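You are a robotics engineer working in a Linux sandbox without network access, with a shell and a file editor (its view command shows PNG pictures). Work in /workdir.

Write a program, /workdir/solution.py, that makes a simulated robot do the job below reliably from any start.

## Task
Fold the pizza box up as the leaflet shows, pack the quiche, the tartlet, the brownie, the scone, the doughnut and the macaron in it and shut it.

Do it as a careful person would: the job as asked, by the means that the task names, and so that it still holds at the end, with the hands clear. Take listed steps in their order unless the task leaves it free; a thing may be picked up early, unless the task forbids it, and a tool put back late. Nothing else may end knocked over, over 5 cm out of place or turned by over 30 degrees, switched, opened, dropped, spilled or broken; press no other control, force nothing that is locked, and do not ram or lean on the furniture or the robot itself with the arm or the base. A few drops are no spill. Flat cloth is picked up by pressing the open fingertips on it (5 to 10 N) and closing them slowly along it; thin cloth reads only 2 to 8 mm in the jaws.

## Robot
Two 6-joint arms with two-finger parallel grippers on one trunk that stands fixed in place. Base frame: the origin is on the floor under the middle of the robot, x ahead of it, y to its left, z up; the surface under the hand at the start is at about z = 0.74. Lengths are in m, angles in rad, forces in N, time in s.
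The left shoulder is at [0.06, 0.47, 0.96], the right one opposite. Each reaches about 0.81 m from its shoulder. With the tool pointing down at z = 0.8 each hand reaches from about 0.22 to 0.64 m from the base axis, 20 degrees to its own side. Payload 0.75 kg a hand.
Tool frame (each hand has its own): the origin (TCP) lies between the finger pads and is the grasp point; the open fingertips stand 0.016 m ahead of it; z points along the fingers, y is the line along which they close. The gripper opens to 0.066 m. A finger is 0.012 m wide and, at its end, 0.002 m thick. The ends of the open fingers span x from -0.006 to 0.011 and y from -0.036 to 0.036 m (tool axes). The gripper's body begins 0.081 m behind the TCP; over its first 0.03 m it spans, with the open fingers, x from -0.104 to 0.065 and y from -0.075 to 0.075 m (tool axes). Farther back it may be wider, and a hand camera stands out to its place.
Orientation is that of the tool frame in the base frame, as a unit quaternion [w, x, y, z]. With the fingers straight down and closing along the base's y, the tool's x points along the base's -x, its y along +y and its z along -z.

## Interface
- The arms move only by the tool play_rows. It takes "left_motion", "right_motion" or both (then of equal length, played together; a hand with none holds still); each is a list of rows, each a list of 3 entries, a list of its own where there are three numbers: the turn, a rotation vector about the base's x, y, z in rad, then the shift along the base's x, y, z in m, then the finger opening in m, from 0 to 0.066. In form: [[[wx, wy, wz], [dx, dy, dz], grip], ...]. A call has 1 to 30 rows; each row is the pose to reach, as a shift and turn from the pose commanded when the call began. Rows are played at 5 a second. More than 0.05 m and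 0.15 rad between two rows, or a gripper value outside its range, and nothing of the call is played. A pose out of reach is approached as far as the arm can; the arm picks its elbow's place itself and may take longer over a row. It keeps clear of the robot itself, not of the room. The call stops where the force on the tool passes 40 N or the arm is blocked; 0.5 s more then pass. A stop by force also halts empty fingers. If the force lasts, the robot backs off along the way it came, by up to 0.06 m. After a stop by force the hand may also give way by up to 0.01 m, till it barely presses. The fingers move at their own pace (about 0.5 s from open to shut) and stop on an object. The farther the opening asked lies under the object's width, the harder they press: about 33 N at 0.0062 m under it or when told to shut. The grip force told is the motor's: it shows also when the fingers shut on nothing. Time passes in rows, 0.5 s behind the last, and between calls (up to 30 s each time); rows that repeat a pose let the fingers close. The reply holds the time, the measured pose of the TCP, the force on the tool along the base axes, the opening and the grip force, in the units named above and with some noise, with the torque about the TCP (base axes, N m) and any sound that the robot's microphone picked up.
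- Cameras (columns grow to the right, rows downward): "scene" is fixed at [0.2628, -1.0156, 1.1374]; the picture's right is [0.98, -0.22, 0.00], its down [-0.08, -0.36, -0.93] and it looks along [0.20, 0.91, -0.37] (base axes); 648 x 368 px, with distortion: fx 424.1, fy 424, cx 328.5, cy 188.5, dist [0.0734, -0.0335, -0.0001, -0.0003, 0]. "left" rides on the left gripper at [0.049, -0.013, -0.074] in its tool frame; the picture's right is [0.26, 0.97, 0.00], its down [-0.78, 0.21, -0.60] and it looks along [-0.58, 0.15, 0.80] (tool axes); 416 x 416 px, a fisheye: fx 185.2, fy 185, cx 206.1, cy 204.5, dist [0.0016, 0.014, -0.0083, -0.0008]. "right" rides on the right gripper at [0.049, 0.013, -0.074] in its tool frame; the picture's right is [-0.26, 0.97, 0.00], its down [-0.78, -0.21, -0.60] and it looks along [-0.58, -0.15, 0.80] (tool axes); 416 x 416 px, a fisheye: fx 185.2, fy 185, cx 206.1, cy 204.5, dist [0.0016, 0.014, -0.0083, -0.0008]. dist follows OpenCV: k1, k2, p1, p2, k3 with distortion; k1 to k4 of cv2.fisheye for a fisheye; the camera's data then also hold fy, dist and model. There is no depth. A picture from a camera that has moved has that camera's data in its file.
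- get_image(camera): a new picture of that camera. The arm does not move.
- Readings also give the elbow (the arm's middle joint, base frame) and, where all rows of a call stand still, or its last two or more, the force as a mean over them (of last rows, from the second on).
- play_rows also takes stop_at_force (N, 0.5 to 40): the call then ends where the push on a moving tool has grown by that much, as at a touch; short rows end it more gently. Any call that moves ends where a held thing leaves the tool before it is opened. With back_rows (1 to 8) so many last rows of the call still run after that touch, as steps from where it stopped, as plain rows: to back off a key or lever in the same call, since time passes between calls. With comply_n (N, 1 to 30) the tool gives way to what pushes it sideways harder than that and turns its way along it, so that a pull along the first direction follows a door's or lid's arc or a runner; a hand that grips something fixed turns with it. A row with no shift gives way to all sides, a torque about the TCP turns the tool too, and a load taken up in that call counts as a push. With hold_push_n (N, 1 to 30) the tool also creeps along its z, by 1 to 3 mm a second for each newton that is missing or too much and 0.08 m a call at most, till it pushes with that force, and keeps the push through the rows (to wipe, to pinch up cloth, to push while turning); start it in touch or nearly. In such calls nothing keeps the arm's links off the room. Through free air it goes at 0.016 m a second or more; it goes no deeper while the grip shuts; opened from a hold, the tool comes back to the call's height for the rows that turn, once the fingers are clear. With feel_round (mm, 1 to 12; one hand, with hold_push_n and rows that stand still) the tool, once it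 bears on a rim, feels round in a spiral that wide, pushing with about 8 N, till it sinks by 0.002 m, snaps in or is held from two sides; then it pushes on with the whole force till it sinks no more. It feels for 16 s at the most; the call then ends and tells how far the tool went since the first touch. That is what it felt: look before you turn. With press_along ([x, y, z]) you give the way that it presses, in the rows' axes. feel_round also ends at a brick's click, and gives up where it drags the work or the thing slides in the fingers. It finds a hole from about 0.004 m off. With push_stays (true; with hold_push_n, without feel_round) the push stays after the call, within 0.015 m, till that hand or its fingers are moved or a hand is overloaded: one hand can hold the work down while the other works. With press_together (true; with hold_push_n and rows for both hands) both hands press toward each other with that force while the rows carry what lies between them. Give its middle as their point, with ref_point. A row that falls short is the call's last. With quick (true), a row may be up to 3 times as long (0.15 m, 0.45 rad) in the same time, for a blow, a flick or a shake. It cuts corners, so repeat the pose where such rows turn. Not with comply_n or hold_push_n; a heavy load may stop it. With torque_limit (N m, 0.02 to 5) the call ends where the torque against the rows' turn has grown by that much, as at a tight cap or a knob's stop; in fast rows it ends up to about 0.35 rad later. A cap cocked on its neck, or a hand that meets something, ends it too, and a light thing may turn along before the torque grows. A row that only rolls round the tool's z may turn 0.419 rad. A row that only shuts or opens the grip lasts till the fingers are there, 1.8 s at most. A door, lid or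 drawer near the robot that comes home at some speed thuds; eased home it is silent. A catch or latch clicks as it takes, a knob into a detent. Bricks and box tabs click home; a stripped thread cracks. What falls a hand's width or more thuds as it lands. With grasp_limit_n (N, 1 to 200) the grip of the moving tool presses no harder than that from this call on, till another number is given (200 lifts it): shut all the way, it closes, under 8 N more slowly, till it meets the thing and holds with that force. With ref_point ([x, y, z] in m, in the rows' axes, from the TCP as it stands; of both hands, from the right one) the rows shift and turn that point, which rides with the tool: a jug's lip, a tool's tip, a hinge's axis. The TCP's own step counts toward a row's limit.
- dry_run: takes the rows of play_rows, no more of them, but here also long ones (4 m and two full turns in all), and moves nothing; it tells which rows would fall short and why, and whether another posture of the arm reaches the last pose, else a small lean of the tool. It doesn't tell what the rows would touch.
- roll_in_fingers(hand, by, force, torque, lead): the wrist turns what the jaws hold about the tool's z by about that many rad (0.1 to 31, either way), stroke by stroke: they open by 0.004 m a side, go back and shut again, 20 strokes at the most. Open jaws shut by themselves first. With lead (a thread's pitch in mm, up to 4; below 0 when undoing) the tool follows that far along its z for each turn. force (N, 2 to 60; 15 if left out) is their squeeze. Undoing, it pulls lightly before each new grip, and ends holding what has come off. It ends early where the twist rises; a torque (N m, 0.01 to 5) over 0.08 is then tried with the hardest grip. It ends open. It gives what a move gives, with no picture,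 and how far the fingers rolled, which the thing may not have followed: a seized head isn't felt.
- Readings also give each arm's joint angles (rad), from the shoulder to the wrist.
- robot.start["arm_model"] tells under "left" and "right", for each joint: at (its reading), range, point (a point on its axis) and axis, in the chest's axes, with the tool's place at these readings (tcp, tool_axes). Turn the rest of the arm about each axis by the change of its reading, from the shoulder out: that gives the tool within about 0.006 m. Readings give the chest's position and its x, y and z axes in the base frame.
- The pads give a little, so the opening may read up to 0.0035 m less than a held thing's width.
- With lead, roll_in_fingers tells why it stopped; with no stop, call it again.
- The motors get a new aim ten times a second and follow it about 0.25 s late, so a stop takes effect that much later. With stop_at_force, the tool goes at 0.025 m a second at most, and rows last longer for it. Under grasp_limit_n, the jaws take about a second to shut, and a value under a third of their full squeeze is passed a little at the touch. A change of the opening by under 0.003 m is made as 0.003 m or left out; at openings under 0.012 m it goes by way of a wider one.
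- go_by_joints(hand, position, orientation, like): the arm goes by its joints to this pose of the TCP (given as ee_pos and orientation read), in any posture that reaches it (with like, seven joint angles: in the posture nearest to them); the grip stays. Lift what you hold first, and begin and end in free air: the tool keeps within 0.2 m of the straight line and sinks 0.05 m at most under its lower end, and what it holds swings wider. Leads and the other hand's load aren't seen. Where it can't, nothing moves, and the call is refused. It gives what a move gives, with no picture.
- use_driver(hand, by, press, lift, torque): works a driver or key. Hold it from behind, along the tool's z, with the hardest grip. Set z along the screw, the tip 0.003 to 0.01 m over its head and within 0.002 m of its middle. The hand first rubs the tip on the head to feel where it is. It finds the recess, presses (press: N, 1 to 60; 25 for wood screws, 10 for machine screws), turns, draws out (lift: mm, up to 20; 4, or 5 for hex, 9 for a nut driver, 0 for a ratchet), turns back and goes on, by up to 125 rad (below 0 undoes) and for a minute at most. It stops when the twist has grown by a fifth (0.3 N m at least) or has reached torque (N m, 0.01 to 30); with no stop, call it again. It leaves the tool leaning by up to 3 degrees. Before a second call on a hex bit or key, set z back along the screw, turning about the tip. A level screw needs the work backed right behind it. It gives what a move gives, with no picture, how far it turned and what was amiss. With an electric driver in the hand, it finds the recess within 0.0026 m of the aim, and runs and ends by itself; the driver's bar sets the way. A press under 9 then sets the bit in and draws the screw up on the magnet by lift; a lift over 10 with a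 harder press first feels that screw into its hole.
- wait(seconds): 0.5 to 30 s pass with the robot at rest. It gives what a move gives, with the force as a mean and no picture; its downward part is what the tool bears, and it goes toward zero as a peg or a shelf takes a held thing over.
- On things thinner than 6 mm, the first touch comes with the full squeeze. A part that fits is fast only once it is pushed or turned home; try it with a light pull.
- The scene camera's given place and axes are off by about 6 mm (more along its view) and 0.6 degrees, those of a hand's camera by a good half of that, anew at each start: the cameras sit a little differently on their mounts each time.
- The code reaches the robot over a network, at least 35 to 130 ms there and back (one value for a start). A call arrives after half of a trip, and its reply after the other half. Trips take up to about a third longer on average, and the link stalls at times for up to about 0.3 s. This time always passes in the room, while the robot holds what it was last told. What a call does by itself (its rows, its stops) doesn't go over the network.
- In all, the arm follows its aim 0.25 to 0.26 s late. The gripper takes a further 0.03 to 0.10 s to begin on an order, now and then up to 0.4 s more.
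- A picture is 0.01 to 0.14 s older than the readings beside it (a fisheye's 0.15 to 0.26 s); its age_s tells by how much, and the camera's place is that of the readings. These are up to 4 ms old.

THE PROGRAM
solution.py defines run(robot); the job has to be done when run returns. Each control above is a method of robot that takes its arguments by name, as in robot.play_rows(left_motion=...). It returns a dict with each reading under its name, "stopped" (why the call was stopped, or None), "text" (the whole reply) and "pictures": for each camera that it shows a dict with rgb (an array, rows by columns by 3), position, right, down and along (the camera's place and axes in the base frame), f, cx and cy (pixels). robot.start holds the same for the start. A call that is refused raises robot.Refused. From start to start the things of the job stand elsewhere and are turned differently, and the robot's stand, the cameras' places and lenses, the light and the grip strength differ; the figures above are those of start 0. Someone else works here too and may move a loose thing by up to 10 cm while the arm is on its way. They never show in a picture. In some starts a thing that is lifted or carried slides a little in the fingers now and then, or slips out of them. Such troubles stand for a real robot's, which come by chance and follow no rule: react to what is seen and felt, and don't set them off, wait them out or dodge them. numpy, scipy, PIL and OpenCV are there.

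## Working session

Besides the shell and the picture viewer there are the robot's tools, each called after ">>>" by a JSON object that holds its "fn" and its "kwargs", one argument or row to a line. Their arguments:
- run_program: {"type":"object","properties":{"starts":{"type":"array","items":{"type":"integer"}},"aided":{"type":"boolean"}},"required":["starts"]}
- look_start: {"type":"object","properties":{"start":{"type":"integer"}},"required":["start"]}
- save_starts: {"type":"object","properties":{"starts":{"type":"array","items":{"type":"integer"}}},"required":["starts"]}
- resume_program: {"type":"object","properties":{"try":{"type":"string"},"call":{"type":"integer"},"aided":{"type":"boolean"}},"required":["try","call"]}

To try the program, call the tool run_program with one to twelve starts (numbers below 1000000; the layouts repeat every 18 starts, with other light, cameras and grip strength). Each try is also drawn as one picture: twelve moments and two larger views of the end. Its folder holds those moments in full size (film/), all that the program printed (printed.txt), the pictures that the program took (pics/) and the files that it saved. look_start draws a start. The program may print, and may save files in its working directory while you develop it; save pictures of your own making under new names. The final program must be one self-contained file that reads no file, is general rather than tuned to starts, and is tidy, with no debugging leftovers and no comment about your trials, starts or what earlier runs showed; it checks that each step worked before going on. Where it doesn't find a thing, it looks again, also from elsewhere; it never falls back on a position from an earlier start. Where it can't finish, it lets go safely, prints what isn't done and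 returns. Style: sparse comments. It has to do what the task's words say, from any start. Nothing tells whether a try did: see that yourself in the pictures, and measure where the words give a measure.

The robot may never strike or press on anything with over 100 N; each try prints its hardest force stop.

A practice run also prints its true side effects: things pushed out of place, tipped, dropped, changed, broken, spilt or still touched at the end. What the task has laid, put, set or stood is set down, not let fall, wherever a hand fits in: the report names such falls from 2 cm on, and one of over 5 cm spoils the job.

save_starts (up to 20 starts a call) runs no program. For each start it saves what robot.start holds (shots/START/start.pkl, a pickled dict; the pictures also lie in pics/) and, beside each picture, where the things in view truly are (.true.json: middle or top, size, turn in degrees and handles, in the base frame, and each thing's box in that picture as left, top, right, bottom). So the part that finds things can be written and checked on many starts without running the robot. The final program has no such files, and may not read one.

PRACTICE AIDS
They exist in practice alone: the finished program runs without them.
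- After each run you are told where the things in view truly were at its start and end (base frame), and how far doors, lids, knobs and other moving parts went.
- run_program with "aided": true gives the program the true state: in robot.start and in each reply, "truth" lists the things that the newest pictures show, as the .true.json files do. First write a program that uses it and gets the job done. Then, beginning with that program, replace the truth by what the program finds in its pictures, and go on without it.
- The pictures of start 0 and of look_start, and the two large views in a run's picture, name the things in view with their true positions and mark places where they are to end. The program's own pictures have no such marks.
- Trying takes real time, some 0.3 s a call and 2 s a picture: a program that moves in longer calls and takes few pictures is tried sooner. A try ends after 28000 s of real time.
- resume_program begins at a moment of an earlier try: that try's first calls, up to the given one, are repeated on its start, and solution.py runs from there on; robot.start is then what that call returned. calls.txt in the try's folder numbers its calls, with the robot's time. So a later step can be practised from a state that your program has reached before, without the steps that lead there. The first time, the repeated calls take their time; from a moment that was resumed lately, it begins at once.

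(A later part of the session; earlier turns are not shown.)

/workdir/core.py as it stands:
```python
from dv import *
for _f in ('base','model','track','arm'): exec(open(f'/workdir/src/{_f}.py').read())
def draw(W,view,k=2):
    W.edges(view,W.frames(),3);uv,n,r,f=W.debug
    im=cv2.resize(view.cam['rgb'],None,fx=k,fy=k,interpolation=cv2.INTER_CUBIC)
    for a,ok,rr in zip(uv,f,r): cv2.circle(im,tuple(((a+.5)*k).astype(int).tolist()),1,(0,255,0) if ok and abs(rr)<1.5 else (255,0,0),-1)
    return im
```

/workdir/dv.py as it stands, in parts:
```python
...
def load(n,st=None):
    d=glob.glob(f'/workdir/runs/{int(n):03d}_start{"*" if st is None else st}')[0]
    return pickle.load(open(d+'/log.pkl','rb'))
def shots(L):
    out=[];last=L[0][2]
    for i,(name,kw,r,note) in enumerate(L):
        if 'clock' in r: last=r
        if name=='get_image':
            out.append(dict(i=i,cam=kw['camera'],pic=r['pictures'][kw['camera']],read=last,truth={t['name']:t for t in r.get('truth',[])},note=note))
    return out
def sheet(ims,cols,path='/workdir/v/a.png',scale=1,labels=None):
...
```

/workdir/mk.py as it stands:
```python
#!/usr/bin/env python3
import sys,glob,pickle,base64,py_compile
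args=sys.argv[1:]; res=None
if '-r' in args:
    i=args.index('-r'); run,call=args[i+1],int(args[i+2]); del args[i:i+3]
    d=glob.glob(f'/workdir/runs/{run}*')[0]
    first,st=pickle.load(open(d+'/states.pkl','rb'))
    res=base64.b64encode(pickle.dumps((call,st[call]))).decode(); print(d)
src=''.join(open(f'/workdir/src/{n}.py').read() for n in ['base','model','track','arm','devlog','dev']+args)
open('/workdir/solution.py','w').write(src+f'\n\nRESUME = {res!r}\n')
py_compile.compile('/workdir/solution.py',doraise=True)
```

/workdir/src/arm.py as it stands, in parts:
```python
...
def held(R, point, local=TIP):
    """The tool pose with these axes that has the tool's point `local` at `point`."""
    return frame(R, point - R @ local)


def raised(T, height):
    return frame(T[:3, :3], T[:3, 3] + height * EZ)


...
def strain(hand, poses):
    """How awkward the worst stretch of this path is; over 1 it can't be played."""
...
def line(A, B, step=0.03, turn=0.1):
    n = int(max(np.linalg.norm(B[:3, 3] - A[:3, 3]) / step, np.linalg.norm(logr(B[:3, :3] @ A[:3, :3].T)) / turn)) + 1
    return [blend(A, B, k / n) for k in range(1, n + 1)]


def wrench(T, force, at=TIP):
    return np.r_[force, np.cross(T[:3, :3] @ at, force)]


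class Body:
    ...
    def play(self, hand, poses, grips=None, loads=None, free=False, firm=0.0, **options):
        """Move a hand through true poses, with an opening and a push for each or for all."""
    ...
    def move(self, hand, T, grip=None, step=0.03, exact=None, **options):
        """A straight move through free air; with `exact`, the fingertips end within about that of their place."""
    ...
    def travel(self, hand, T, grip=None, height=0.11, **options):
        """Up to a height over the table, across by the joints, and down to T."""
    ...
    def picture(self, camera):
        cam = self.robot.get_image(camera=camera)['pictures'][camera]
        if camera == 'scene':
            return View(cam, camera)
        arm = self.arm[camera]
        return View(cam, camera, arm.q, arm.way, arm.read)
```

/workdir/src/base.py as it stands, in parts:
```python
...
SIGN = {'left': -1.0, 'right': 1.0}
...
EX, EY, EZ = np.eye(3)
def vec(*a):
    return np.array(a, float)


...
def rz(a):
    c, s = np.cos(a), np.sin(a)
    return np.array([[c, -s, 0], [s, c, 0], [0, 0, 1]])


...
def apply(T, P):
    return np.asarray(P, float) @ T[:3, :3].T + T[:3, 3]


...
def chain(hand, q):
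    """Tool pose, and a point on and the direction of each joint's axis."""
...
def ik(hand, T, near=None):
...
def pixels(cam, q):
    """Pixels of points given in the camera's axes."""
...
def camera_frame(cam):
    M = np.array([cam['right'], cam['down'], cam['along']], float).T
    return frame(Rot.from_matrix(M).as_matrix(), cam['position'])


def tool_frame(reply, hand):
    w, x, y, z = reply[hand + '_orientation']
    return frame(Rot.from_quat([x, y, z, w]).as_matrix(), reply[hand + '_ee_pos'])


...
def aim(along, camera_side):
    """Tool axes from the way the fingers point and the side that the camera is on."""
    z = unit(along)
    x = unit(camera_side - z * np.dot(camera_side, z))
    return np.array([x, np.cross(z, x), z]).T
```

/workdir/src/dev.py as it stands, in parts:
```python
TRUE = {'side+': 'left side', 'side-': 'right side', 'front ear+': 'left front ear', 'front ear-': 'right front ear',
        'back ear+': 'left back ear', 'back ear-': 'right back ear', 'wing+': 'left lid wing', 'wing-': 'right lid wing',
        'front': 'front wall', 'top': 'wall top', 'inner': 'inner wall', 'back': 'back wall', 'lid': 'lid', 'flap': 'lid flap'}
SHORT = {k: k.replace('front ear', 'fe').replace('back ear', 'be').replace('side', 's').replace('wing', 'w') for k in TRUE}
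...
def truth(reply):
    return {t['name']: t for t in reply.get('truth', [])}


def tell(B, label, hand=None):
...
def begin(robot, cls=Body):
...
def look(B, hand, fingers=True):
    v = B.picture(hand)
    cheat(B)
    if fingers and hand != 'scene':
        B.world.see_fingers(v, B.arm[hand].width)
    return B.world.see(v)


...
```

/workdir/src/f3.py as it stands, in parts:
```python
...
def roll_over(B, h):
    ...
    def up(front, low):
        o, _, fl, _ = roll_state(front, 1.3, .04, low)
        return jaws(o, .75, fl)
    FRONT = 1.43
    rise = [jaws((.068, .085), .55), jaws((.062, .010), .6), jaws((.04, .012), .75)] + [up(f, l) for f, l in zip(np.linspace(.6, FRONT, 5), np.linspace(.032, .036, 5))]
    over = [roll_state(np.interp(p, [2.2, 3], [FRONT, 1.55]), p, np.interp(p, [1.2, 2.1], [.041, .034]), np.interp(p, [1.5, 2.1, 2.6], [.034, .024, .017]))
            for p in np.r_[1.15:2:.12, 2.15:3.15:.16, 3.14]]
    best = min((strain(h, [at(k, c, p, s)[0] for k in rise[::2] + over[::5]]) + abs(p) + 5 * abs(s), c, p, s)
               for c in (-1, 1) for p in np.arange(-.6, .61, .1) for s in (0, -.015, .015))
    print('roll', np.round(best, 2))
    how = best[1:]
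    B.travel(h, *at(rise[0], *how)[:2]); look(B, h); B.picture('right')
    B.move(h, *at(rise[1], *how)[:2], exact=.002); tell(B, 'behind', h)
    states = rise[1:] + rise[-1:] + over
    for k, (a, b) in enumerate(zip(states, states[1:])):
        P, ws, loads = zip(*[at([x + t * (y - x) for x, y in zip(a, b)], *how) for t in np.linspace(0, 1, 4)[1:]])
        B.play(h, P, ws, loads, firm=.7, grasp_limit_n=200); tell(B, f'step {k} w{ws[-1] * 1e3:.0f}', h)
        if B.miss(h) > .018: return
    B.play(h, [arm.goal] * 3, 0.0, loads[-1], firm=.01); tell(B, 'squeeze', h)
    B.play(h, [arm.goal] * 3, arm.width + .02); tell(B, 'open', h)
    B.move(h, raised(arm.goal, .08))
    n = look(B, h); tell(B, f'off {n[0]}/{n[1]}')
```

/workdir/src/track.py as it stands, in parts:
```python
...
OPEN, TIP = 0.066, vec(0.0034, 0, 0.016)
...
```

```bash
cd /workdir; sed -n 1,200p runs/023*/printed.txt | cut -c1-150 | head -90; cat > src/e15.py <<'E'


def full(B, label, h):
    t = truth(B.robot.log[-1][2])
    print('   ', {SHORT[k]: t['pizza box ' + n]['now'] for k, n in TRUE.items() if 'pizza box ' + n in t and k[0] != 'b'})
    tell(B, label, h)


def job(robot):
    B = begin(robot); W = B.world; h = 'left'; arm = B.arm[h]
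    T0 = arm.goal; load = arm.load.copy()
    B.picture('right'); full(B, 'start', h)
    for f in (8, 16, 24, 30):
        B.play(h, [T0] * 3, 0.0, load + wrench(T0, -f * EZ), firm=.01, grasp_limit_n=200); full(B, f'down {f}', h)
    B.picture('right')
    B.play(h, [T0] * 3, arm.width + .02); full(B, 'open', h)
    B.move(h, raised(arm.goal, .08))
    n = look(B, h); full(B, f'off {n[0]}/{n[1]}', h)
E
./mk.py f1 f2 f3 e15 -r 023 280
```

```text
116 gripped: s+=90 s-=81 fe+=-4 be+=-4 box(307,-194,742,4,t0) r off(-0.2,-0.6,0.0) w2.3 g18 F(0,-0,-1)
117 moved: box(388,-160,742,0,t1) r off(-0.7,1.6,1.6) w2.0 g23 F(-3,-2,1)
119 off 94/97: s+=80
126 pin tilt 0.30: fe-=-3 l off(1.3,-0.9,3.3) w0.0 g16 F(-1,4,19)
ear back ear- right [ 0.05 -1.    0.    0.  ]
131 ear 29: s-=86 be-=28 r off(-0.9,-2.0,-0.8) w33.9 g0 F(-2,-2,1)
132 ear 57: be-=58 box(390,-159,742,0,t0) r off(-0.2,-2.0,-0.6) w52.2 g0 F(-1,-2,1)
133 ear 86: be-=88 r off(0.1,-1.2,-0.7) w61.8 g0 F(-1,-3,1)
134 ear 115: s-=88 be-=116 r off(1.2,-2.2,-0.5) w44.3 g0 F(-2,-2,1)
135 ear 143: s-=85 be-=144 r off(1.3,-2.5,-0.9) w29.6 g0 F(-1,-3,1)
136 ear 172: s-=86 be-=172 box(392,-159,742,1,t0) r off(4.3,-4.6,-0.3) w8.1 g14 F(4,-0,-2)
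138 off 101/127: s-=82 be-=90
ear back ear+ right [ 0.06 -1.    0.    0.  ]
144 ear 29: s+=85 be+=28 r off(1.1,-2.9,-1.7) w34.2 g0 F(4,-1,-2)
145 ear 57: be+=61 r off(0.6,-2.6,-1.7) w52.2 g0 F(3,0,-2)
146 ear 86: be+=93 r off(1.3,-1.2,0.2) w61.8 g0 F(4,0,-1)
147 ear 115: be+=125 r off(0.7,-0.1,-0.2) w43.6 g0 F(-2,-2,0)
148 ear 143: s+=84 be+=149 r off(1.0,-1.7,0.9) w28.2 g1 F(-2,-3,0)
149 ear 172: s+=88 be+=172 box(394,-158,742,2,t0) r off(-0.9,-1.9,0.9) w9.0 g6 F(-5,-3,2)
151 off 102/116: s+=80 be+=90 box(388,-161,742,0,t0)
ear front ear+ right [ 1.36 -1.    0.45 -0.3 ]
159 ear 29: s+=92 fe+=32 r off(5.7,-4.3,-2.1) w33.5 g0 F(4,3,-1)
160 ear 57: fe+=58 r off(-0.4,1.3,-2.4) w52.0 g0 F(3,4,-0)
161 ear 86: fe+=87 r off(0.0,1.6,-1.9) w59.4 g0 F(3,4,-0)
162 ear 115: fe+=119 r off(-0.2,-0.1,-2.6) w43.5 g0 F(2,3,-0)
163 ear 143: s+=88 fe+=145 r off(0.0,0.2,-2.5) w29.6 g0 F(2,3,-1)
164 ear 172: s+=92 fe+=172 r off(-5.1,5.2,1.7) w10.4 g11 F(-7,-2,6)
166 off 58/66: s+=80 fe+=93 box(386,-162,742,-1,t0)
172 pin tilt 0.25: box(386,-160,741,-1,t0) r off(-0.5,-0.8,0.8) w0.0 g4 F(-4,-5,22)
ear front ear- left [ 0.68  1.   -0.45  0.  ]
178 ear 29: fe-=28 l off(-3.7,1.6,-2.8) w34.2 g0 F(-2,4,1)
179 ear 57: s-=83 fe-=58 l off(2.8,3.4,-1.6) w52.1 g0 F(-1,5,2)
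180 ear 86: fe-=90 l off(0.4,2.3,-0.8) w59.1 g0 F(-2,5,1)
181 ear 115: fe-=120 l off(0.1,2.0,-1.5) w44.4 g0 F(-2,6,1)
182 ear 143: s-=86 fe-=148 l off(2.3,2.2,-1.3) w29.9 g1 F(-1,5,1)
183 ear 172: s-=91 fe-=172 l off(6.1,2.7,1.6) w8.7 g12 F(0,3,8)
185 off 131/147: s-=82 fe-=91 box(388,-159,741,-1,t0)
choose top (np.float64(1.1777857589212954), 'right', 1, -0.15, -0.015)
193 over: r off(0.3,-0.3,-0.5) w64.2 g0 F(-3,-4,1)
194 press: r off(0.7,0.9,1.1) w64.8 g1 F(0,-1,19)
195 close: r off(-1.5,2.0,0.6) w54.0 g7 F(4,6,12)
196 roll: s-=88 fe-=98 top=27 inner=28 box(383,-165,741,-3,t0) r off(2.0,0.3,3.5) w49.6 g6 F(2,-2,21)
199 off 58/70: s-=82 fe-=91 top=8 inner=8 box(382,-170,742,-3,t0)
202 over: r off(-0.4,0.1,0.3) w63.0 g0 F(1,-0,1)
203 press: r off(-3.6,-0.2,0.5) w60.5 g0 F(-6,-11,21)
204 close: box(382,-167,742,-3,t0) r off(-3.8,4.1,0.1) w51.5 g7 F(3,7,11)
205 roll: fe-=105 top=24 inner=51 box(381,-173,742,-2,t0) r off(-2.5,1.4,2.1) w45.2 g6 F(-0,-1,19)
208 off 96/109: s-=79 fe-=91 top=8 inner=22 box(381,-181,742,-2,t0)
211 over: r off(0.0,0.6,0.1) w57.1 g0 F(-0,-1,2)
212 press: r off(-0.5,0.0,1.6) w56.9 g0 F(-3,-4,21)
213 close: box(381,-179,742,-2,t0) r off(-3.0,0.6,-1.0) w46.9 g6 F(0,2,12)
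214 roll: s-=86 fe-=94 top=20 inner=82 box(376,-184,741,-3,t0) r off(3.6,-1.9,-1.7) w29.5 g1 F(3,3,14)
217 off 54/75: s-=80 fe-=88 top=10 inner=43 box(376,-193,742,-3,t0)
220 press a=0.025 end=154: r off(0.3,-0.5,1.4) w66.0 g0 F(0,-1,20)
221 slide 85: top=16 inner=67 r off(-1.8,-0.3,-0.4) w45.1 g0 F(1,3,8)
222 slide 119: top=24 inner=95 r off(-0.8,-1.1,0.4) w30.8 g0 F(3,3,7)
223 slide 154: top=17 inner=135 r off(-0.5,1.0,1.4) w15.7 g0 F(3,3,15)
225 off 67/96: top=12 inner=72 box(374,-195,742,-4,t0)
choose front (np.float64(0.5242743749175492), 'right', 1, 0.15, 0)
231 over: r off(0.8,-0.6,-2.0) w65.8 g0 F(2,2,-2)
232 press: r off(1.0,0.7,3.3) w64.6 g0 F(-2,-5,20)
233 close: inner=77 box(374,-192,742,-4,t0) r off(-1.3,3.7,0.6) w56.8 g6 F(4,7,10)
234 roll: front=54 top=16 box(374,-196,741,-2,t0) r off(-0.2,1.8,3.4) w54.5 g6 F(1,0,20)
237 off 92/146: front=25 top=12 inner=73 box(372,-205,741,-2,t0)
243 gripped: s+=88 box(377,-204,741,-3,t0) r off(-1.9,-0.7,-0.7) w2.2 g19 F(-2,-1,2)
244 moved: box(366,-129,743,0,t1) r off(-0.4,0.9,0.7) w2.1 g19 F(-3,-2,0)
246 off 93/123: s+=80
251 pin tilt 0.30: box(367,-128,741,0,t0) r off(-0.3,0.1,1.2) w0.0 g18 F(-2,-4,20)
roll [ 1.    1.   -0.1  -0.02]
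256 behind: l off(0.6,0.6,0.4) w65.7 g0 F(1,0,-0)
257 step 0 w66: l off(-1.1,-2.0,-0.1) w65.7 g0 F(-0,0,1)
258 step 1 w66: front=41 l off(3.6,0.8,2.5) w66.0 g1 F(-2,6,0)
259 step 2 w66: front=48 l off(4.0,1.3,-2.0) w66.0 g1 F(2,3,-5)
260 step 3 w66: front=51 box(367,-128,743,0,t1) l off(4.1,4.3,-2.3) w66.0 g1 F(2,2,-5)
261 step 4 w66: front=67 l off(4.0,0.8,1.8) w66.0 g1 F(1,8,-1)
262 step 5 w66: front=84 l off(-1.3,-0.5,1.3) w66.0 g1 F(-0,6,-1)
263 step 6 w66: front=88 box(367,-128,741,0,t0) l off(-3.8,-3.2,2.5) w66.0 g1 F(-0,6,0)
264 step 7 w57: fe-=92 front=91 l off(-10.4,-7.8,3.4) w57.4 g1 F(-0,2,2)
265 step 8 w55: front=86 l off(-3.0,-0.9,-2.2) w54.7 g1 F(-1,3,-3)
266 step 9 w53: l off(-2.3,-0.4,-1.3) w52.2 g1 F(-1,2,-2)
267 step 10 w50: front=79 inner=77 l off(1.4,1.5,-0.1) w51.8 g0 F(-1,4,2)
268 step 11 w49: inner=84 l off(1.7,0.8,-0.7) w48.8 g0 F(-2,3,2)
269 step 12 w47: top=13 inner=89 l off(1.4,0.3,0.2) w46.4 g2 F(-3,5,3)
270 step 13 w45: fe+=96 fe-=94 front=82 l off(1.3,-1.1,3.0) w45.9 g5 F(-0,6,4)
271 step 14 w42: fe+=98 fe-=96 inner=91 l off(0.8,-2.6,5.6) w45.3 g7 F(-1,4,9)
272 step 15 w39: fe+=106 fe-=104 front=90 top=8 inner=96 l off(0.8,-5.2,7.9) w39.6 g6 F(-2,5,11)
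273 step 16 w35: top=10 l off(0.6,-6.3,10.5) w38.0 g13 F(-3,7,16)
274 step 17 w31: fe+=90 fe-=90 top=20 inner=127 l off(-5.7,-1.9,-8.5) w31.7 g1 F(-0,0,3)
275 step 18 w27: l off(-7.3,-3.6,-2.9) w27.4 g2 F(-1,2,1)
276 step 19 w22: top=28 l off(-7.7,-3.5,-1.5) w22.7 g6 F(-2,2,1)
/workdir/runs/023_start15
```

>>> {"fn": "resume_program", "kwargs": {
  "try": "023_start15",
  "call": 280,
  "aided": true
}}

```text
start 15: the program ran to its end; ended at 412 s after 9 calls; force stops 0; side effects: tartbox is still touched; picture: runs/024_start15/film.png
truly, at the start (base frame, m): pizza box middle [0.385, -0.156, 0.741], turned -178.0 degrees; quiche middle [0.52, 0.246, 0.759], turned 143.0 degrees; pizza box inside top [0.385, -0.158, 0.743], turned -178.0 degrees; tartlet middle [0.454, 0.294, 0.759], turned 143.0 degrees; brownie middle [0.471, 0.18, 0.76], turned 143.0 degrees; scone middle [0.405, 0.229, 0.763], turned 143.0 degrees; doughnut middle [0.422, 0.114, 0.761], turned 143.0 degrees; macaron middle [0.356, 0.163, 0.761], turned 143.0 degrees; pastry board middle [0.438, 0.204, 0.745], turned 143.0 degrees; pizza box right front ear middle [0.26, -0.033, 0.741], turned to -0.0 degrees (shut 90.0, open 0.0); pizza box right side middle [0.263, -0.16, 0.741], turned to 0.0 degrees (shut 90.0, open 0.0); pizza box front wall middle [0.381, -0.03, 0.741], turned to -0.0 degrees (shut 90.0, open 0.0); pizza box inner wall middle [0.379, 0.027, 0.741], turned to 0.0 degrees (shut 90.0, open 0.0); pizza box wall top middle [0.38, -0.001, 0.741], turned to -0.0 degrees (shut 90.0, open 0.0); pizza box right back ear middle [0.267, -0.286, 0.741], turned to 0.0 degrees (shut 90.0, open 0.0); pizza box left front ear middle [0.503, -0.026, 0.741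], turned to -0.0 degrees (shut 90.0, open 0.0)
truly, at the end (base frame, m): pizza box middle [0.37, -0.127, 0.741], turned 179.0 degrees; quiche middle [0.52, 0.246, 0.759], turned 143.0 degrees; pizza box inside top [0.37, -0.129, 0.743], turned 179.0 degrees; tartlet middle [0.454, 0.294, 0.759], turned 143.0 degrees; brownie middle [0.471, 0.18, 0.76], turned 143.0 degrees; scone middle [0.405, 0.229, 0.763], turned 143.0 degrees; doughnut middle [0.422, 0.114, 0.761], turned 143.0 degrees; macaron middle [0.356, 0.163, 0.761], turned 143.0 degrees; pizza box inner wall middle [0.372, -0.016, 0.798], turned to 73.0 degrees (shut 90.0, open 0.0); pizza box back wall middle [0.368, -0.254, 0.742], turned to 0.2 degrees (shut 90.0, open 0.0); pizza box wall top middle [0.372, 0.006, 0.784], turned to 31.2 degrees (shut 90.0, open 0.0); pizza box right back ear middle [0.296, -0.224, 0.77], turned to 89.2 degrees (shut 90.0, open 0.0); pizza box left back ear middle [0.441, -0.227, 0.771], turned to 89.4 degrees (shut 90.0, open 0.0); pizza box front wall middle [0.372, -0.01, 0.761], turned to 51.5 degrees (shut 90.0, open 0.0); pizza box right front ear middle [0.3, -0.027, 0.77], turned to 88.2 degrees (shut 90.0, open 0.0); pizza box left front ear middle [0.443, -0.029, 0.771], turned to 88.2 degrees (shut 90.0, open 0.0)
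truly, parts that move: pizza box right front ear turns from 90 (shut) to 0 (open) degrees: -0 at the start, -3.3 to 172 on the way, 88.2 at the end; pizza box right side turns from 90 (shut) to 0 (open) degrees: 0 at the start, 0 to 90.8 on the way, 80.4 at the end; pizza box front wall turns from 90 (shut) to 0 (open) degrees: -0 at the start, -0.7 to 91.1 on the way, 51.5 at the end; pizza box inner wall turns from 90 (shut) to 0 (open) degrees: 0 at the start, 0 to 134.7 on the way, 73 at the end; pizza box wall top turns from 90 (shut) to 0 (open) degrees: -0 at the start, -0.4 to 59.7 on the way, 31.2 at the end; pizza box right back ear turns from 90 (shut) to 0 (open) degrees: 0 at the start, -3.2 to 172 on the way, 89.2 at the end; pizza box left front ear turns from 90 (shut) to 0 (open) degrees: -0 at the start, -3.5 to 172 on the way, 88.2 at the end; pizza box left side turns from 90 (shut) to 0 (open) degrees: 80.1 at the start, 79.9 to 92 on the way, 80.4 at the end
    {'fe+': 90.0, 'fe-': 90.0, 'front': 90.6, 'top': 57.7, 'inner': 121.6}
281 start: fe+=90 fe-=90 be+=90 be-=89 front=91 top=58 inner=122 box(369,-127,742,-1,t0) l off(-3.9,-1.0,-1.2) w8.3 g23 F(-5,5,-1)
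    {'fe+': 90.0, 'fe-': 90.0, 'front': 90.5, 'top': 58.7, 'inner': 120.7}
282 down 8: l off(-3.9,-1.6,-1.9) w8.4 g24 F(-4,15,5)
    {'fe+': 90.0, 'fe-': 90.0, 'front': 90.5, 'top': 58.8, 'inner': 120.6}
283 down 16: l off(-3.8,-1.6,-1.9) w8.4 g23 F(-1,13,13)
    {'fe+': 90.0, 'fe-': 90.0, 'front': 90.5, 'top': 59.1, 'inner': 120.3}
284 down 24: l off(-3.8,-1.7,-1.9) w8.4 g23 F(-1,12,20)
    {'fe+': 90.0, 'fe-': 90.0, 'front': 90.5, 'top': 59.6, 'inner': 119.8}
285 down 30: top=60 inner=120 l off(-3.8,-1.7,-2.0) w8.4 g23 F(1,8,24)
    {'fe+': 89.6, 'fe-': 89.6, 'front': 89.7, 'top': 47.2, 'inner': 116.9}
287 open: top=47 inner=117 l off(-9.8,-3.1,-10.5) w28.8 g1 F(1,-6,-3)
    {'fe+': 88.2, 'fe-': 88.2, 'front': 51.5, 'top': 31.2, 'inner': 73.1}
289 off 93/110: fe+=88 fe-=88 front=52 top=31 inner=73 l off(3.7,3.7,-2.0) w28.4 g0 F(-0,0,-1)
```

```bash
cd /workdir; cat > src/e16.py <<'E'


def full(B, label, h):
    t = truth(B.robot.log[-1][2])
    print('   ', {SHORT[k]: t['pizza box ' + n]['now'] for k, n in TRUE.items() if 'pizza box ' + n in t and k[0] != 'b'})
    tell(B, label, h)


def job(robot):
    B = begin(robot); W = B.world; h = 'right'; arm = B.arm[h]; L = B.arm['left']
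    B.play('left', [L.goal] * 3, 0.0, L.load, firm=.01, grasp_limit_n=12); full(B, 'ease', 'left')
    B.play(h, [raised(arm.goal, .002)] + line(arm.goal, raised(arm.goal, .07)), free=True)
    def at(v, z): return W.box @ held(aim(vec(0.1, .62, -.78), -EY), vec(.075, v, z), TIP + .0049 * EX)
    print(strain(h, [at(.03, .08), at(.097, .05)]))
    B.travel(h, at(.03, .085), 0.0, .08); n = look(B, h); full(B, 'over', h)
    B.move(h, at(.095, .062), exact=.002); full(B, 'near', h)
    T = at(.095, .053)
    for f in (5, 12, 20, 28):
        B.play(h, [T] * 3, 0.0, wrench(T, -f * EZ)); full(B, f'down {f}', h)
    B.picture('scene')
    B.play(h, [raised(arm.goal, .004)] + line(arm.goal, at(.03, .1)), free=True)
    B.play('left', [L.goal] * 3, L.width + .02); full(B, 'open', 'left')
    B.move('left', raised(L.goal, .08))
    n = look(B, 'left'); full(B, f'off {n[0]}/{n[1]}', h)
E
./mk.py f1 f2 f3 e16 -r 023 280
```

```text
/workdir/runs/023_start15
```

>>> {"fn": "resume_program", "kwargs": {
  "try": "023_start15",
  "call": 280,
  "aided": true
}}

```text
start 15: the program ran to its end; ended at 423 s after 17 calls; force stops 0; side effects: tartbox front is still touched; tartbox inner is still touched; picture: runs/025_start15/film.png
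truly, at the start (base frame, m): pizza box middle [0.385, -0.156, 0.741], turned -178.0 degrees; quiche middle [0.52, 0.246, 0.759], turned 143.0 degrees; pizza box inside top [0.385, -0.158, 0.743], turned -178.0 degrees; tartlet middle [0.454, 0.294, 0.759], turned 143.0 degrees; brownie middle [0.471, 0.18, 0.76], turned 143.0 degrees; scone middle [0.405, 0.229, 0.763], turned 143.0 degrees; doughnut middle [0.422, 0.114, 0.761], turned 143.0 degrees; macaron middle [0.356, 0.163, 0.761], turned 143.0 degrees; pastry board middle [0.438, 0.204, 0.745], turned 143.0 degrees; pizza box right front ear middle [0.26, -0.033, 0.741], turned to -0.0 degrees (shut 90.0, open 0.0); pizza box right side middle [0.263, -0.16, 0.741], turned to 0.0 degrees (shut 90.0, open 0.0); pizza box front wall middle [0.381, -0.03, 0.741], turned to -0.0 degrees (shut 90.0, open 0.0); pizza box inner wall middle [0.379, 0.027, 0.741], turned to 0.0 degrees (shut 90.0, open 0.0); pizza box wall top middle [0.38, -0.001, 0.741], turned to -0.0 degrees (shut 90.0, open 0.0); pizza box right back ear middle [0.267, -0.286, 0.741], turned to 0.0 degrees (shut 90.0, open 0.0); pizza box left front ear middle [0.503, -0.026, 0.741], turned to -0.0 degrees (shut 90.0, open 0.0)
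truly, at the end (base frame, m): pizza box middle [0.373, -0.108, 0.802], turned 176.0 degrees; pizza box inside top [0.373, -0.11, 0.803], turned 176.0 degrees; tartlet middle [0.454, 0.294, 0.759], turned 143.0 degrees; brownie middle [0.471, 0.18, 0.76], turned 143.0 degrees; scone middle [0.405, 0.229, 0.763], turned 143.0 degrees; doughnut middle [0.422, 0.114, 0.761], turned 143.0 degrees; macaron middle [0.356, 0.163, 0.761], turned 143.0 degrees; pizza box inner wall middle [0.378, -0.031, 0.853], turned to 105.3 degrees (shut 90.0, open 0.0); pizza box front wall middle [0.38, -0.013, 0.848], turned to 88.2 degrees (shut 90.0, open 0.0); pizza box wall top middle [0.379, -0.02, 0.874], turned to 44.2 degrees (shut 90.0, open 0.0); pizza box right front ear middle [0.311, -0.012, 0.848], turned to 89.4 degrees (shut 90.0, open 0.0); pizza box left side middle [0.47, -0.12, 0.827], turned to 87.2 degrees (shut 90.0, open 0.0); pizza box left back ear middle [0.436, -0.214, 0.807], turned to 89.4 degrees (shut 90.0, open 0.0); pizza box right side middle [0.275, -0.106, 0.827], turned to 87.2 degrees (shut 90.0, open 0.0); pizza box back wall middle [0.365, -0.232, 0.777], turned to 2.0 degrees (shut 90.0, open 0.0); pizza box right back ear middle [0.297, -0.205, 0.807], turned to 89.1 degrees (shut 90.0, open 0.0)
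truly, parts that move: pizza box right front ear turns from 90 (shut) to 0 (open) degrees: -0 at the start, -0 to 90 on the way, 89.4 at the end; pizza box right side turns from 90 (shut) to 0 (open) degrees: 0 at the start, 0 to 88 on the way, 87.2 at the end; pizza box front wall turns from 90 (shut) to 0 (open) degrees: -0 at the start, -0 to 90.6 on the way, 88.2 at the end; pizza box inner wall turns from 90 (shut) to 0 (open) degrees: 0 at the start, 0 to 121.8 on the way, 105.3 at the end; pizza box wall top turns from 90 (shut) to 0 (open) degrees: -0 at the start, -0 to 60.6 on the way, 44.2 at the end; pizza box right back ear turns from 90 (shut) to 0 (open) degrees: 0 at the start, 0 to 89.2 on the way, 89.1 at the end; pizza box left front ear turns from 90 (shut) to 0 (open) degrees: -0 at the start, -0 to 90 on the way, 89.4 at the end; pizza box back wall turns from 90 (shut) to 0 (open) degrees: 0.3 at the start, 0.3 to 2 on the way, 2 at the end
    {'fe+': 90.0, 'fe-': 90.0, 'front': 90.5, 'top': 58.3, 'inner': 120.7}
281 ease: fe+=90 fe-=90 be+=90 be-=89 front=90 top=58 inner=121 box(370,-128,742,-1,t0) l off(-3.4,-1.9,-0.5) w8.8 g13 F(-4,16,-1)
0
    {'s+': 87.9, 's-': 87.9, 'fe+': 90.0, 'fe-': 90.0, 'front': 90.5, 'top': 59.0, 'inner': 120.4}
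285 over: s+=88 s-=88 box(353,-145,745,-1,t1) r off(-3.0,-0.8,-2.8) w0.0 g18 F(-2,-1,1)
    {'s+': 87.9, 's-': 87.9, 'fe+': 90.0, 'fe-': 90.0, 'front': 90.5, 'top': 59.7, 'inner': 119.7}
288 near: box(352,-144,742,-1,t0) r off(7.9,-4.2,2.6) w0.0 g18 F(3,-0,8)
    {'s+': 87.9, 's-': 87.9, 'fe+': 90.0, 'fe-': 90.0, 'front': 90.5, 'top': 60.1, 'inner': 119.3}
289 down 5: top=60 r off(7.9,-3.6,9.7) w0.0 g18 F(2,-7,19)
    {'s+': 87.9, 's-': 87.9, 'fe+': 90.0, 'fe-': 90.0, 'front': 90.5, 'top': 60.4, 'inner': 119.1}
290 down 12: inner=119 r off(7.8,-3.7,9.6) w0.0 g18 F(2,-3,20)
    {'s+': 88.0, 's-': 88.0, 'fe+': 90.0, 'fe-': 90.0, 'front': 90.5, 'top': 60.5, 'inner': 119.0}
291 down 20: r off(7.0,-4.0,8.7) w0.0 g18 F(3,-3,24)
    {'s+': 88.0, 's-': 88.0, 'fe+': 90.0, 'fe-': 90.0, 'front': 90.5, 'top': 60.6, 'inner': 118.9}
292 down 28: r off(5.1,-5.4,6.1) w0.0 g18 F(5,-1,29)
    {'s+': 87.4, 's-': 87.4, 'fe+': 89.5, 'fe-': 89.5, 'front': 88.7, 'top': 45.7, 'inner': 108.5}
295 open: front=89 top=46 inner=108 box(367,-121,741,-4,t0) l off(-1.8,-2.6,-3.0) w28.8 g0 F(2,-6,0)
    {'s+': 87.2, 's-': 87.2, 'fe+': 89.4, 'fe-': 89.4, 'front': 88.2, 'top': 44.2, 'inner': 105.3}
297 off 38/148: inner=105 back=2 box(373,-108,802,-4,t12) r off(-2.2,-1.8,-4.4) w0.0 g18 F(3,2,-2)
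```

```bash
cd /workdir; cat > t3.py <<'E'
from dv import *
import sys
L=load(int(sys.argv[1])); S=shots(L)
print([(s['i'],s['cam']) for s in S])
idx=[int(a) for a in sys.argv[2:]] or range(len(S))
sheet([S[i]['pic']['rgb'] for i in idx],min(3,len(idx)),scale=1 if len(idx)>2 else 1.5,labels=[S[i]['i'] for i in idx])
E
python3 t3.py 25; ls runs/025*/film
```

```text
[(5, 'right'), (13, 'scene'), (17, 'left')]
00_403s.png
01_403s.png
02_403s.png
03_418s.png
04_418s.png
05_418s.png
06_418s.png
07_418s.png
08_418s.png
09_423s.png
10_423s.png
11_423s.png
```

View /workdir/v/a.png

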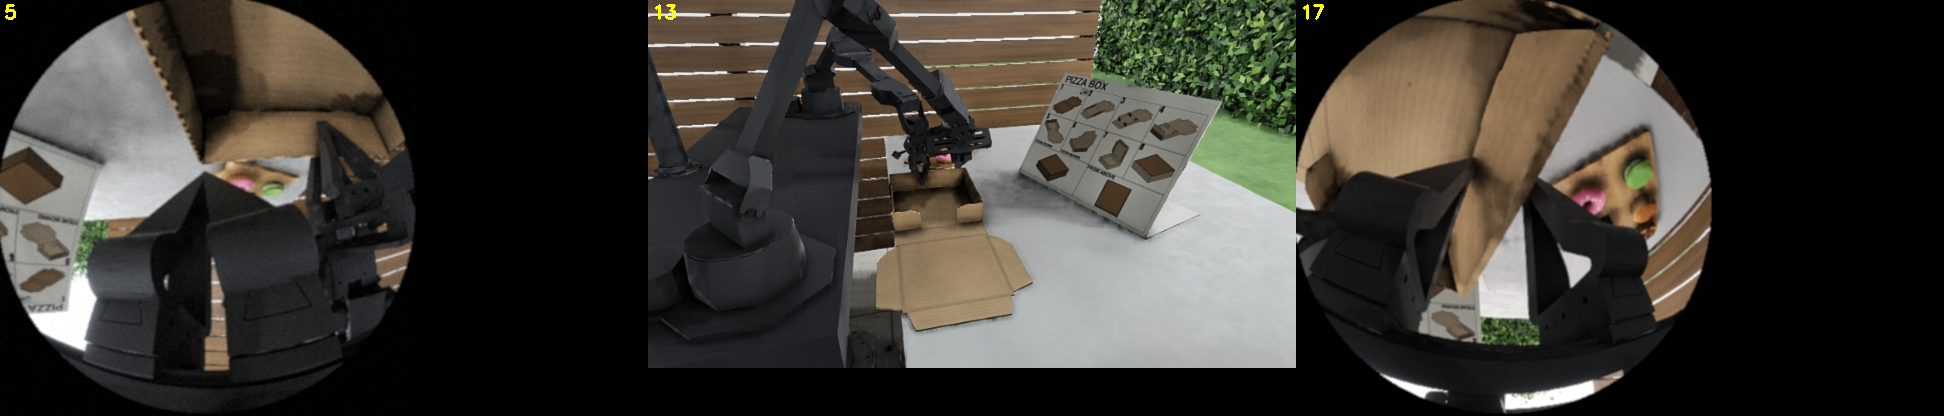

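```bash
cd /workdir; cat > t4.py <<'E'
from core import *
import itertools
ims=[]
def ov(cam,reads,k=4):
    C=camera_frame(cam); im=cv2.resize(cam['rgb'],None,fx=k,fy=k,interpolation=cv2.INTER_CUBIC)
    im=(255*(im/255.)**.6).astype(np.uint8)
    cs=[]
    for T,col in reads:
        pr=lambda P:((pixels(cam,(apply(T,P)-C[:3,3])@C[:3,:3])+.5)*k).astype(int)
        for z in (-.081,-.111):
            p=pr(np.array([(-.104,-.075,z),(.065,-.075,z),(.065,.075,z),(-.104,.075,z)]))
            cv2.polylines(im,[p],True,col,1)
        p=pr(np.array([(0,0,.016),(0,0,-.2),(0,0,-.081),(.065,0,-.081)]))
        cv2.line(im,tuple(p[0].tolist()),tuple(p[1].tolist()),col,1);cv2.line(im,tuple(p[2].tolist()),tuple(p[3].tolist()),(255,255,0),1)
        cs.append(p[2])
    c=np.mean(cs,0).astype(int); x0=max(0,c[0]-250);y0=max(0,c[1]-230)
    return im[y0:y0+460,x0:x0+500]
s=shots(load(25))[1]
ims.append(ov(s['pic'],[(tool_frame(s['read'],'left'),(255,0,0)),(tool_frame(s['read'],'right'),(0,255,0))]))
for i in (3,8):
    st=pickle.load(open(f'shots/{i}/start.pkl','rb'))
    ims.append(ov(st['pictures']['scene'],[(tool_frame(st,'right'),(0,255,0))]))
sheet(ims,3)
E
python3 t4.py
```

```text
(no output)
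```

View /workdir/v/a.png

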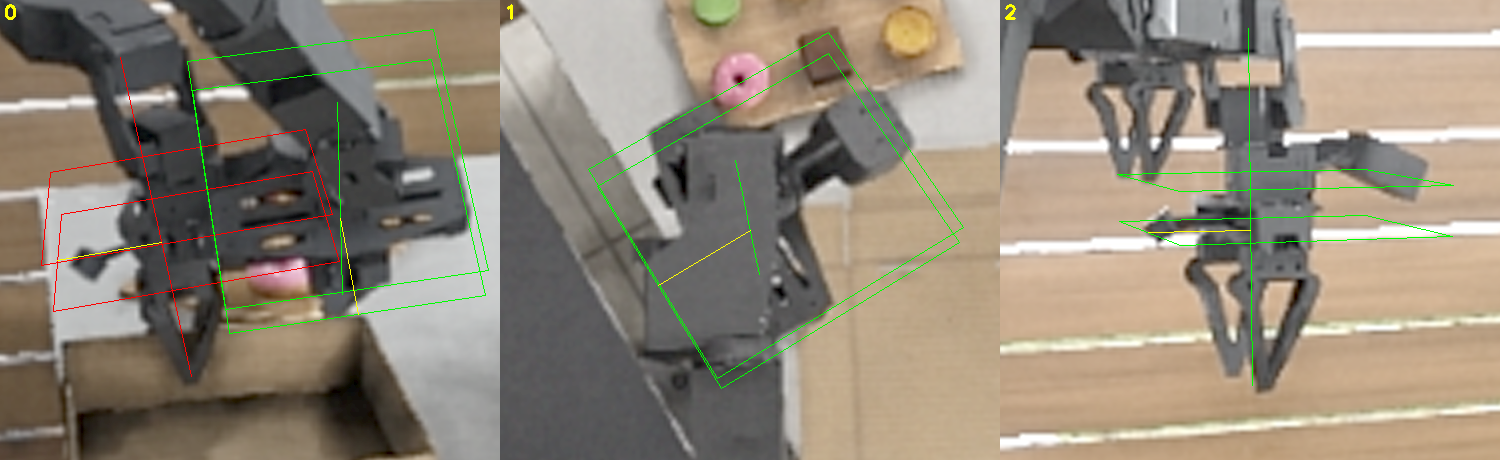

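```bash
cd /workdir; python3 - <<'E'
s=open('src/f3.py').read()
s=s.replace("for c in (-1, 1) for p in np.arange(-.6, .61, .1) for s in (0, -.015, .015))","for c in (-1, 1) for p in np.arange(-.6, .61, .1) for s in (-.055,))")
i=s.index("    B.play(h, [arm.goal] * 3, 0.0, loads[-1]")
s=s[:i]+'''    B.play(h, [arm.goal] * 3, 0.0, grasp_limit_n=14); tell(B, 'squeeze', h)


def balls(hand, T, width):
    tool = [(.05, SIGN[hand] * .013, -.08, .02), (-.045, 0, -.125, .025), (-.08, 0, -.12, .033), (0, 0, -.13, .036), (0, 0, -.17, .04), (0, 0, -.21, .04)]
    for s in (-1, 1):
        tool += [(.003, s * (width / 2 + .003), .006, .008), (0, s * (width / 2 + .008), -.018, .016), (0, s * (width / 2 + .011), -.048, .024),
                 (0, s * .02, -.09, .027), (0, s * .055, -.09, .027)]
    tool = np.array(tool)
    on = chain(hand, ik(hand, T))[1]
    return np.vstack([np.c_[apply(T, tool[:, :3]), tool[:, 3]], np.c_[np.linspace(on[3], on[2], 6)[1:], np.full(5, .04)]])


def gap(a, b):
    return (np.linalg.norm(a[:, None, :3] - b[:, :3], axis=2) - a[:, None, 3] - b[:, 3]).min()


def full(B, label, h):
    t = truth(B.robot.log[-1][2])
    print('   ', {SHORT[k]: t['pizza box ' + n]['now'] for k, n in TRUE.items() if 'pizza box ' + n in t and k[0] != 'b'})
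    tell(B, label, h)


def press_home(B, h='right'):
    W, arm, L = B.world, B.arm[h], B.arm['left']
    other = balls('left', L.pose, L.width)
    def at(v, z, tilt, way, spin):
        out = rz(way) @ EY
        R = aim(out * np.sin(tilt) - EZ * np.cos(tilt), -rz(spin) @ out)
        return W.box @ held(R, vec(.075, v, z), TIP - .0049 * EX * np.clip(R[2, 0] * 5, -1, 1))
    how = min(itertools.product(np.arange(.2, .71, .1), np.arange(-.8, .81, .2), np.arange(-1.6, 1.61, .4)),
              key=lambda k: strain(h, [at(.03, .08, *k), at(.097, .05, *k)]) + k[0] + max(0, .04 - gap(other, balls(h, at(.097, .05, *k), 0))) * 100)
    print('press', np.round(how, 2), gap(other, balls(h, at(.097, .05, *how), 0)))
    B.play(h, [raised(arm.goal, .002)] + line(arm.goal, raised(arm.goal, .07)), free=True)
    B.travel(h, at(.04, .085, *how), 0.0, .08); n = look(B, h); full(B, 'over', h)
    B.move(h, at(.095, .064, *how), exact=.002); full(B, 'near', h)
    T = at(.095, .053, *how)
    for f in (5, 12, 20, 28):
        B.play(h, [T] * 3, 0.0, wrench(T, -f * EZ)); full(B, f'down {f}', h)
    B.picture('scene')
    B.play(h, [raised(arm.goal, .004)] + line(arm.goal, at(.03, .1, *how)), free=True)
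    B.play('left', [L.goal] * 4, OPEN); full(B, 'open', 'left')
'''
open('src/f3.py','w').write(s)
E
cat > src/e17.py <<'E'


def job(robot):
    B = begin(robot)
    roll_over(B, 'left')
    press_home(B)
E
./mk.py f1 f2 f3 e17 -r 023 251
```

```text
/workdir/runs/023_start15
```

>>> {"fn": "resume_program", "kwargs": {
  "try": "023_start15",
  "call": 251,
  "aided": true
}}

```text
start 15: the program ran to its end; ended at 418 s after 42 calls; force stops 0; side effects: tartbox roll is still touched; picture: runs/026_start15/film.png
truly, at the start (base frame, m): pizza box middle [0.385, -0.156, 0.741], turned -178.0 degrees; quiche middle [0.52, 0.246, 0.759], turned 143.0 degrees; pizza box inside top [0.385, -0.158, 0.743], turned -178.0 degrees; tartlet middle [0.454, 0.294, 0.759], turned 143.0 degrees; brownie middle [0.471, 0.18, 0.76], turned 143.0 degrees; scone middle [0.405, 0.229, 0.763], turned 143.0 degrees; doughnut middle [0.422, 0.114, 0.761], turned 143.0 degrees; macaron middle [0.356, 0.163, 0.761], turned 143.0 degrees; pastry board middle [0.438, 0.204, 0.745], turned 143.0 degrees; pizza box right front ear middle [0.26, -0.033, 0.741], turned to -0.0 degrees (shut 90.0, open 0.0); pizza box right side middle [0.263, -0.16, 0.741], turned to 0.0 degrees (shut 90.0, open 0.0); pizza box front wall middle [0.381, -0.03, 0.741], turned to -0.0 degrees (shut 90.0, open 0.0); pizza box inner wall middle [0.379, 0.027, 0.741], turned to 0.0 degrees (shut 90.0, open 0.0); pizza box wall top middle [0.38, -0.001, 0.741], turned to -0.0 degrees (shut 90.0, open 0.0); pizza box right back ear middle [0.267, -0.286, 0.741], turned to 0.0 degrees (shut 90.0, open 0.0); pizza box left front ear middle [0.503, -0.026, 0.741], turned to -0.0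 degrees (shut 90.0, open 0.0)
truly, at the end (base frame, m): pizza box middle [0.373, -0.123, 0.742], turned 180.0 degrees; quiche middle [0.52, 0.246, 0.759], turned 143.0 degrees; pizza box inside top [0.373, -0.125, 0.743], turned 180.0 degrees; tartlet middle [0.454, 0.294, 0.759], turned 143.0 degrees; brownie middle [0.471, 0.18, 0.76], turned 143.0 degrees; scone middle [0.405, 0.229, 0.763], turned 143.0 degrees; doughnut middle [0.422, 0.114, 0.761], turned 143.0 degrees; macaron middle [0.356, 0.163, 0.761], turned 143.0 degrees; pizza box right front ear middle [0.302, -0.024, 0.77], turned to 87.9 degrees (shut 90.0, open 0.0); pizza box inner wall middle [0.373, -0.017, 0.797], turned to 73.6 degrees (shut 90.0, open 0.0); pizza box front wall middle [0.373, -0.008, 0.762], turned to 56.3 degrees (shut 90.0, open 0.0); pizza box wall top middle [0.373, 0.006, 0.787], turned to 33.2 degrees (shut 90.0, open 0.0); pizza box left side middle [0.473, -0.124, 0.766], turned to 80.4 degrees (shut 90.0, open 0.0); pizza box right side middle [0.272, -0.123, 0.766], turned to 81.7 degrees (shut 90.0, open 0.0); pizza box left front ear middle [0.445, -0.024, 0.771], turned to 88.0 degrees (shut 90.0, open 0.0); pizza box left back ear middle [0.445, -0.222, 0.771], turned to 89.3 degrees (shut 90.0, open 0.0)
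truly, parts that move: pizza box right front ear turns from 90 (shut) to 0 (open) degrees: -0 at the start, -3.3 to 172 on the way, 87.9 at the end; pizza box right side turns from 90 (shut) to 0 (open) degrees: 0 at the start, 0 to 90.8 on the way, 81.7 at the end; pizza box front wall turns from 90 (shut) to 0 (open) degrees: -0 at the start, -0.7 to 91.1 on the way, 56.3 at the end; pizza box inner wall turns from 90 (shut) to 0 (open) degrees: 0 at the start, 0 to 134.7 on the way, 73.6 at the end; pizza box wall top turns from 90 (shut) to 0 (open) degrees: -0 at the start, -0.4 to 60.1 on the way, 33.2 at the end; pizza box right back ear turns from 90 (shut) to 0 (open) degrees: 0 at the start, -3.2 to 172 on the way, 89.1 at the end; pizza box left front ear turns from 90 (shut) to 0 (open) degrees: -0 at the start, -3.5 to 172 on the way, 88 at the end; pizza box left side turns from 90 (shut) to 0 (open) degrees: 80.1 at the start, 79.9 to 92 on the way, 80.4 at the end
.3) w47.6 g1 F(-1,4,4)
270 step 13 w45: fe-=95 front=80 l off(1.2,-1.0,3.5) w46.7 g5 F(-2,4,4)
271 step 14 w42: fe-=98 front=82 inner=91 l off(0.9,-2.8,6.1) w45.5 g7 F(-3,6,10)
272 step 15 w39: s+=84 s-=84 fe-=106 front=89 top=9 inner=95 l off(0.7,-5.4,8.1) w40.1 g7 F(-1,4,13)
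273 step 16 w35: s+=87 s-=87 front=91 top=11 inner=98 l off(0.1,-6.4,9.9) w36.9 g7 F(-3,9,18)
stopped: stopped in row 3 (left hand): the held thing left the tool; the commanded pose is now the measured one
274 step 17 w31: fe-=90 top=20 inner=127 l off(0.0,0.0,0.0) w31.7 g0 F(1,-1,2)
stopped: stopped in row 3 (left hand): the held thing left the tool; the commanded pose is now the measured one
275 step 18 w27: inner=130 back=0 l off(0.0,0.0,0.0) w25.5 g3 F(-1,1,1)
stopped: stopped in row 2 (left hand): the held thing left the tool; the commanded pose is now the measured one
276 step 19 w22: front=89 inner=124 box(368,-129,741,1,t0) l off(0.0,0.0,0.0) w30.4 g0 F(1,-2,2)
277 step 20 w16: top=34 inner=127 l off(-4.5,-5.2,1.8) w18.0 g8 F(-1,5,0)
278 step 21 w11: top=46 inner=125 l off(-5.9,-5.5,1.9) w13.1 g12 F(-1,4,-0)
279 step 22 w10: top=50 box(369,-127,742,1,t0) l off(-4.0,-2.6,0.8) w11.9 g10 F(-2,5,-0)
280 squeeze: front=91 top=54 inner=123 l off(-1.7,-2.2,1.9) w10.0 g13 F(1,-2,-2)
press [0.7 0.8 0.8] 0.025981939628141187
    {'s+': 88.4, 's-': 88.5, 'fe+': 90.0, 'fe-': 90.0, 'front': 90.5, 'top': 58.9, 'inner': 120.5}
285 over: fe+=90 top=59 inner=120 box(372,-128,744,0,t1) r off(-1.1,-1.0,-4.5) w0.0 g18 F(-2,-1,0)
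    {'s+': 88.4, 's-': 88.5, 'fe+': 90.0, 'fe-': 90.0, 'front': 90.5, 'top': 58.9, 'inner': 120.5}
286 near: r off(-0.5,0.2,-0.5) w0.0 g18 F(-3,-3,1)
    {'s+': 88.4, 's-': 88.5, 'fe+': 90.0, 'fe-': 90.0, 'front': 90.5, 'top': 59.2, 'inner': 120.2}
287 down 5: r off(-1.0,-0.1,-0.5) w0.0 g18 F(-5,-4,5)
    {'s+': 88.4, 's-': 88.5, 'fe+': 90.0, 'fe-': 90.0, 'front': 90.5, 'top': 59.5, 'inner': 119.9}
288 down 12: r off(-0.8,-0.1,-0.7) w0.0 g18 F(2,1,11)
    {'s+': 88.4, 's-': 88.5, 'fe+': 90.0, 'fe-': 90.0, 'front': 90.5, 'top': 59.8, 'inner': 119.7}
289 down 20: r off(-0.8,-0.2,-0.9) w0.0 g18 F(0,1,15)
    {'s+': 88.4, 's-': 88.5, 'fe+': 90.0, 'fe-': 90.0, 'front': 90.5, 'top': 60.1, 'inner': 119.4}
290 down 28: r off(-0.3,-0.6,-1.6) w0.0 g18 F(-2,-1,21)
    {'s+': 80.5, 's-': 81.7, 'fe+': 88.0, 'fe-': 87.9, 'front': 56.3, 'top': 33.2, 'inner': 73.6}
293 open: s+=80 s-=82 fe+=88 fe-=88 front=56 top=33 inner=74 box(373,-123,742,0,t0) l off(0.3,-3.0,5.2) w66.0 g0 F(1,-3,0)
```

```bash
cd /workdir; cat > t5.py <<'E'
from dv import *
L=load(26)
for i in (36,39):
  print(L[i][0])
  for t in L[i][2]['truth']:
    if 'pizza' in t['name']: print({k:v for k,v in t.items() if k not in('box','moves','shut_open')})
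print(L[39][2]['text'][:1500])
E
python3 t5.py | cut -c1-260 | tail -22; cat geo.py | head -30; python3 t3.py 26 2 3
```

```text
clock: 414.9
left_ee_pos: [0.3145, -0.0312, 0.7791]
left_orientation: [0.022, 0.02, 0.999, 0.028]
left_wrist_force: [0.8, -1.4, -4.1]
left_mean force: [0.9, -1.6, -4.62]
left_ft_torque: [-0.03, 0.02, 0.0]
left_grip_width: 0.0085
left_finger_force: 13.7
left_joint angles: [1.124, 0.993, 0.0, 0.902, -0.066, 1.276, 1.101]
left_elbow: [0.183, 0.2139, 1.074]
right_ee_pos: [0.4461, -0.0424, 0.8148]
right_orientation: [-0.269, 0.932, 0.079, -0.23]
right_wrist_force: [-2.1, -0.2, 21.0]
right_mean force: [-1.6, -0.59, 20.62]
right_ft_torque: [0.29, -0.05, 0.0]
right_grip_width: 0.0
right_finger_force: 18.4
right_joint angles: [0.609, 1.107, 0.0, 0.723, 0.71, 1.494, -2.826]
right_elbow: [0.302, -0.3009, 1.0409]
right joints allow a turn about the tool's z of: [5.76, -0.175]
chest position: [-0.0001, -0.0, 0.9599]
chest axes: [[1.0, 0.0, 0.0002], [0.0, 1.0, 0.0], [-0.0002, 0.0, 1.0]]
import numpy as np, cv2
from scipy.spatial.transform import Rotation as Rot
def rays(cam, uv):
    uv=np.asarray(uv,float).reshape(-1,1,2)
    K=np.array([[cam['f'],0,cam['cx']],[0,cam['fy'],cam['cy']],[0,0,1.]])
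    if cam['model']=='fisheye':
        x=(uv[:,0]-[cam['cx'],cam['cy']])/[cam['f'],cam['fy']]
        td=np.linalg.norm(x,axis=1); t=td.copy(); k=cam['dist']
        for _ in range(10):
            t=td/(1+k[0]*t**2+k[1]*t**4+k[2]*t**6+k[3]*t**8)
        d=np.c_[x/np.maximum(td,1e-9)[:,None]*np.sin(t)[:,None],np.cos(t)]
    else:
        p=cv2.undistortPoints(uv,K,np.array(cam['dist'],float))[:,0]
        d=np.c_[p,np.ones(len(p))]; d/=np.linalg.norm(d,axis=1)[:,None]
    return d@np.array([cam['right'],cam['down'],cam['along']])
def onplane(cam,uv,z):
    d=rays(cam,uv); o=np.array(cam['position'])
    return o+d*((z-o[2])/d[:,2])[:,None]
def project(cam,P):
    q=(np.asarray(P,float).reshape(-1,3)-cam['position'])@np.array([cam['right'],cam['down'],cam['along']]).T
    k=cam['dist']
    if cam['model']=='fisheye':
        r=np.hypot(q[:,0],q[:,1]); t=np.arctan2(r,q[:,2])
        td=t*(1+k[0]*t**2+k[1]*t**4+k[2]*t**6+k[3]*t**8)
        x=q[:,:2]*(td/np.maximum(r,1e-12))[:,None]
    else:
        x=q[:,:2]/np.maximum(q[:,2:],1e-3); r2=np.minimum((x**2).sum(1),1.5)
        a,b=x[:,0],x[:,1]
        s=1+k[0]*r2+k[1]*r2**2+k[4]*r2**3
        x=np.c_[a*s+2*k[2]*a*b+k[3]*(r2+2*a*a), b*s+k[2]*(r2+2*b*b)+2*k[3]*a*b]
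[(3, 'left'), (4, 'right'), (34, 'right'), (40, 'scene')]
```

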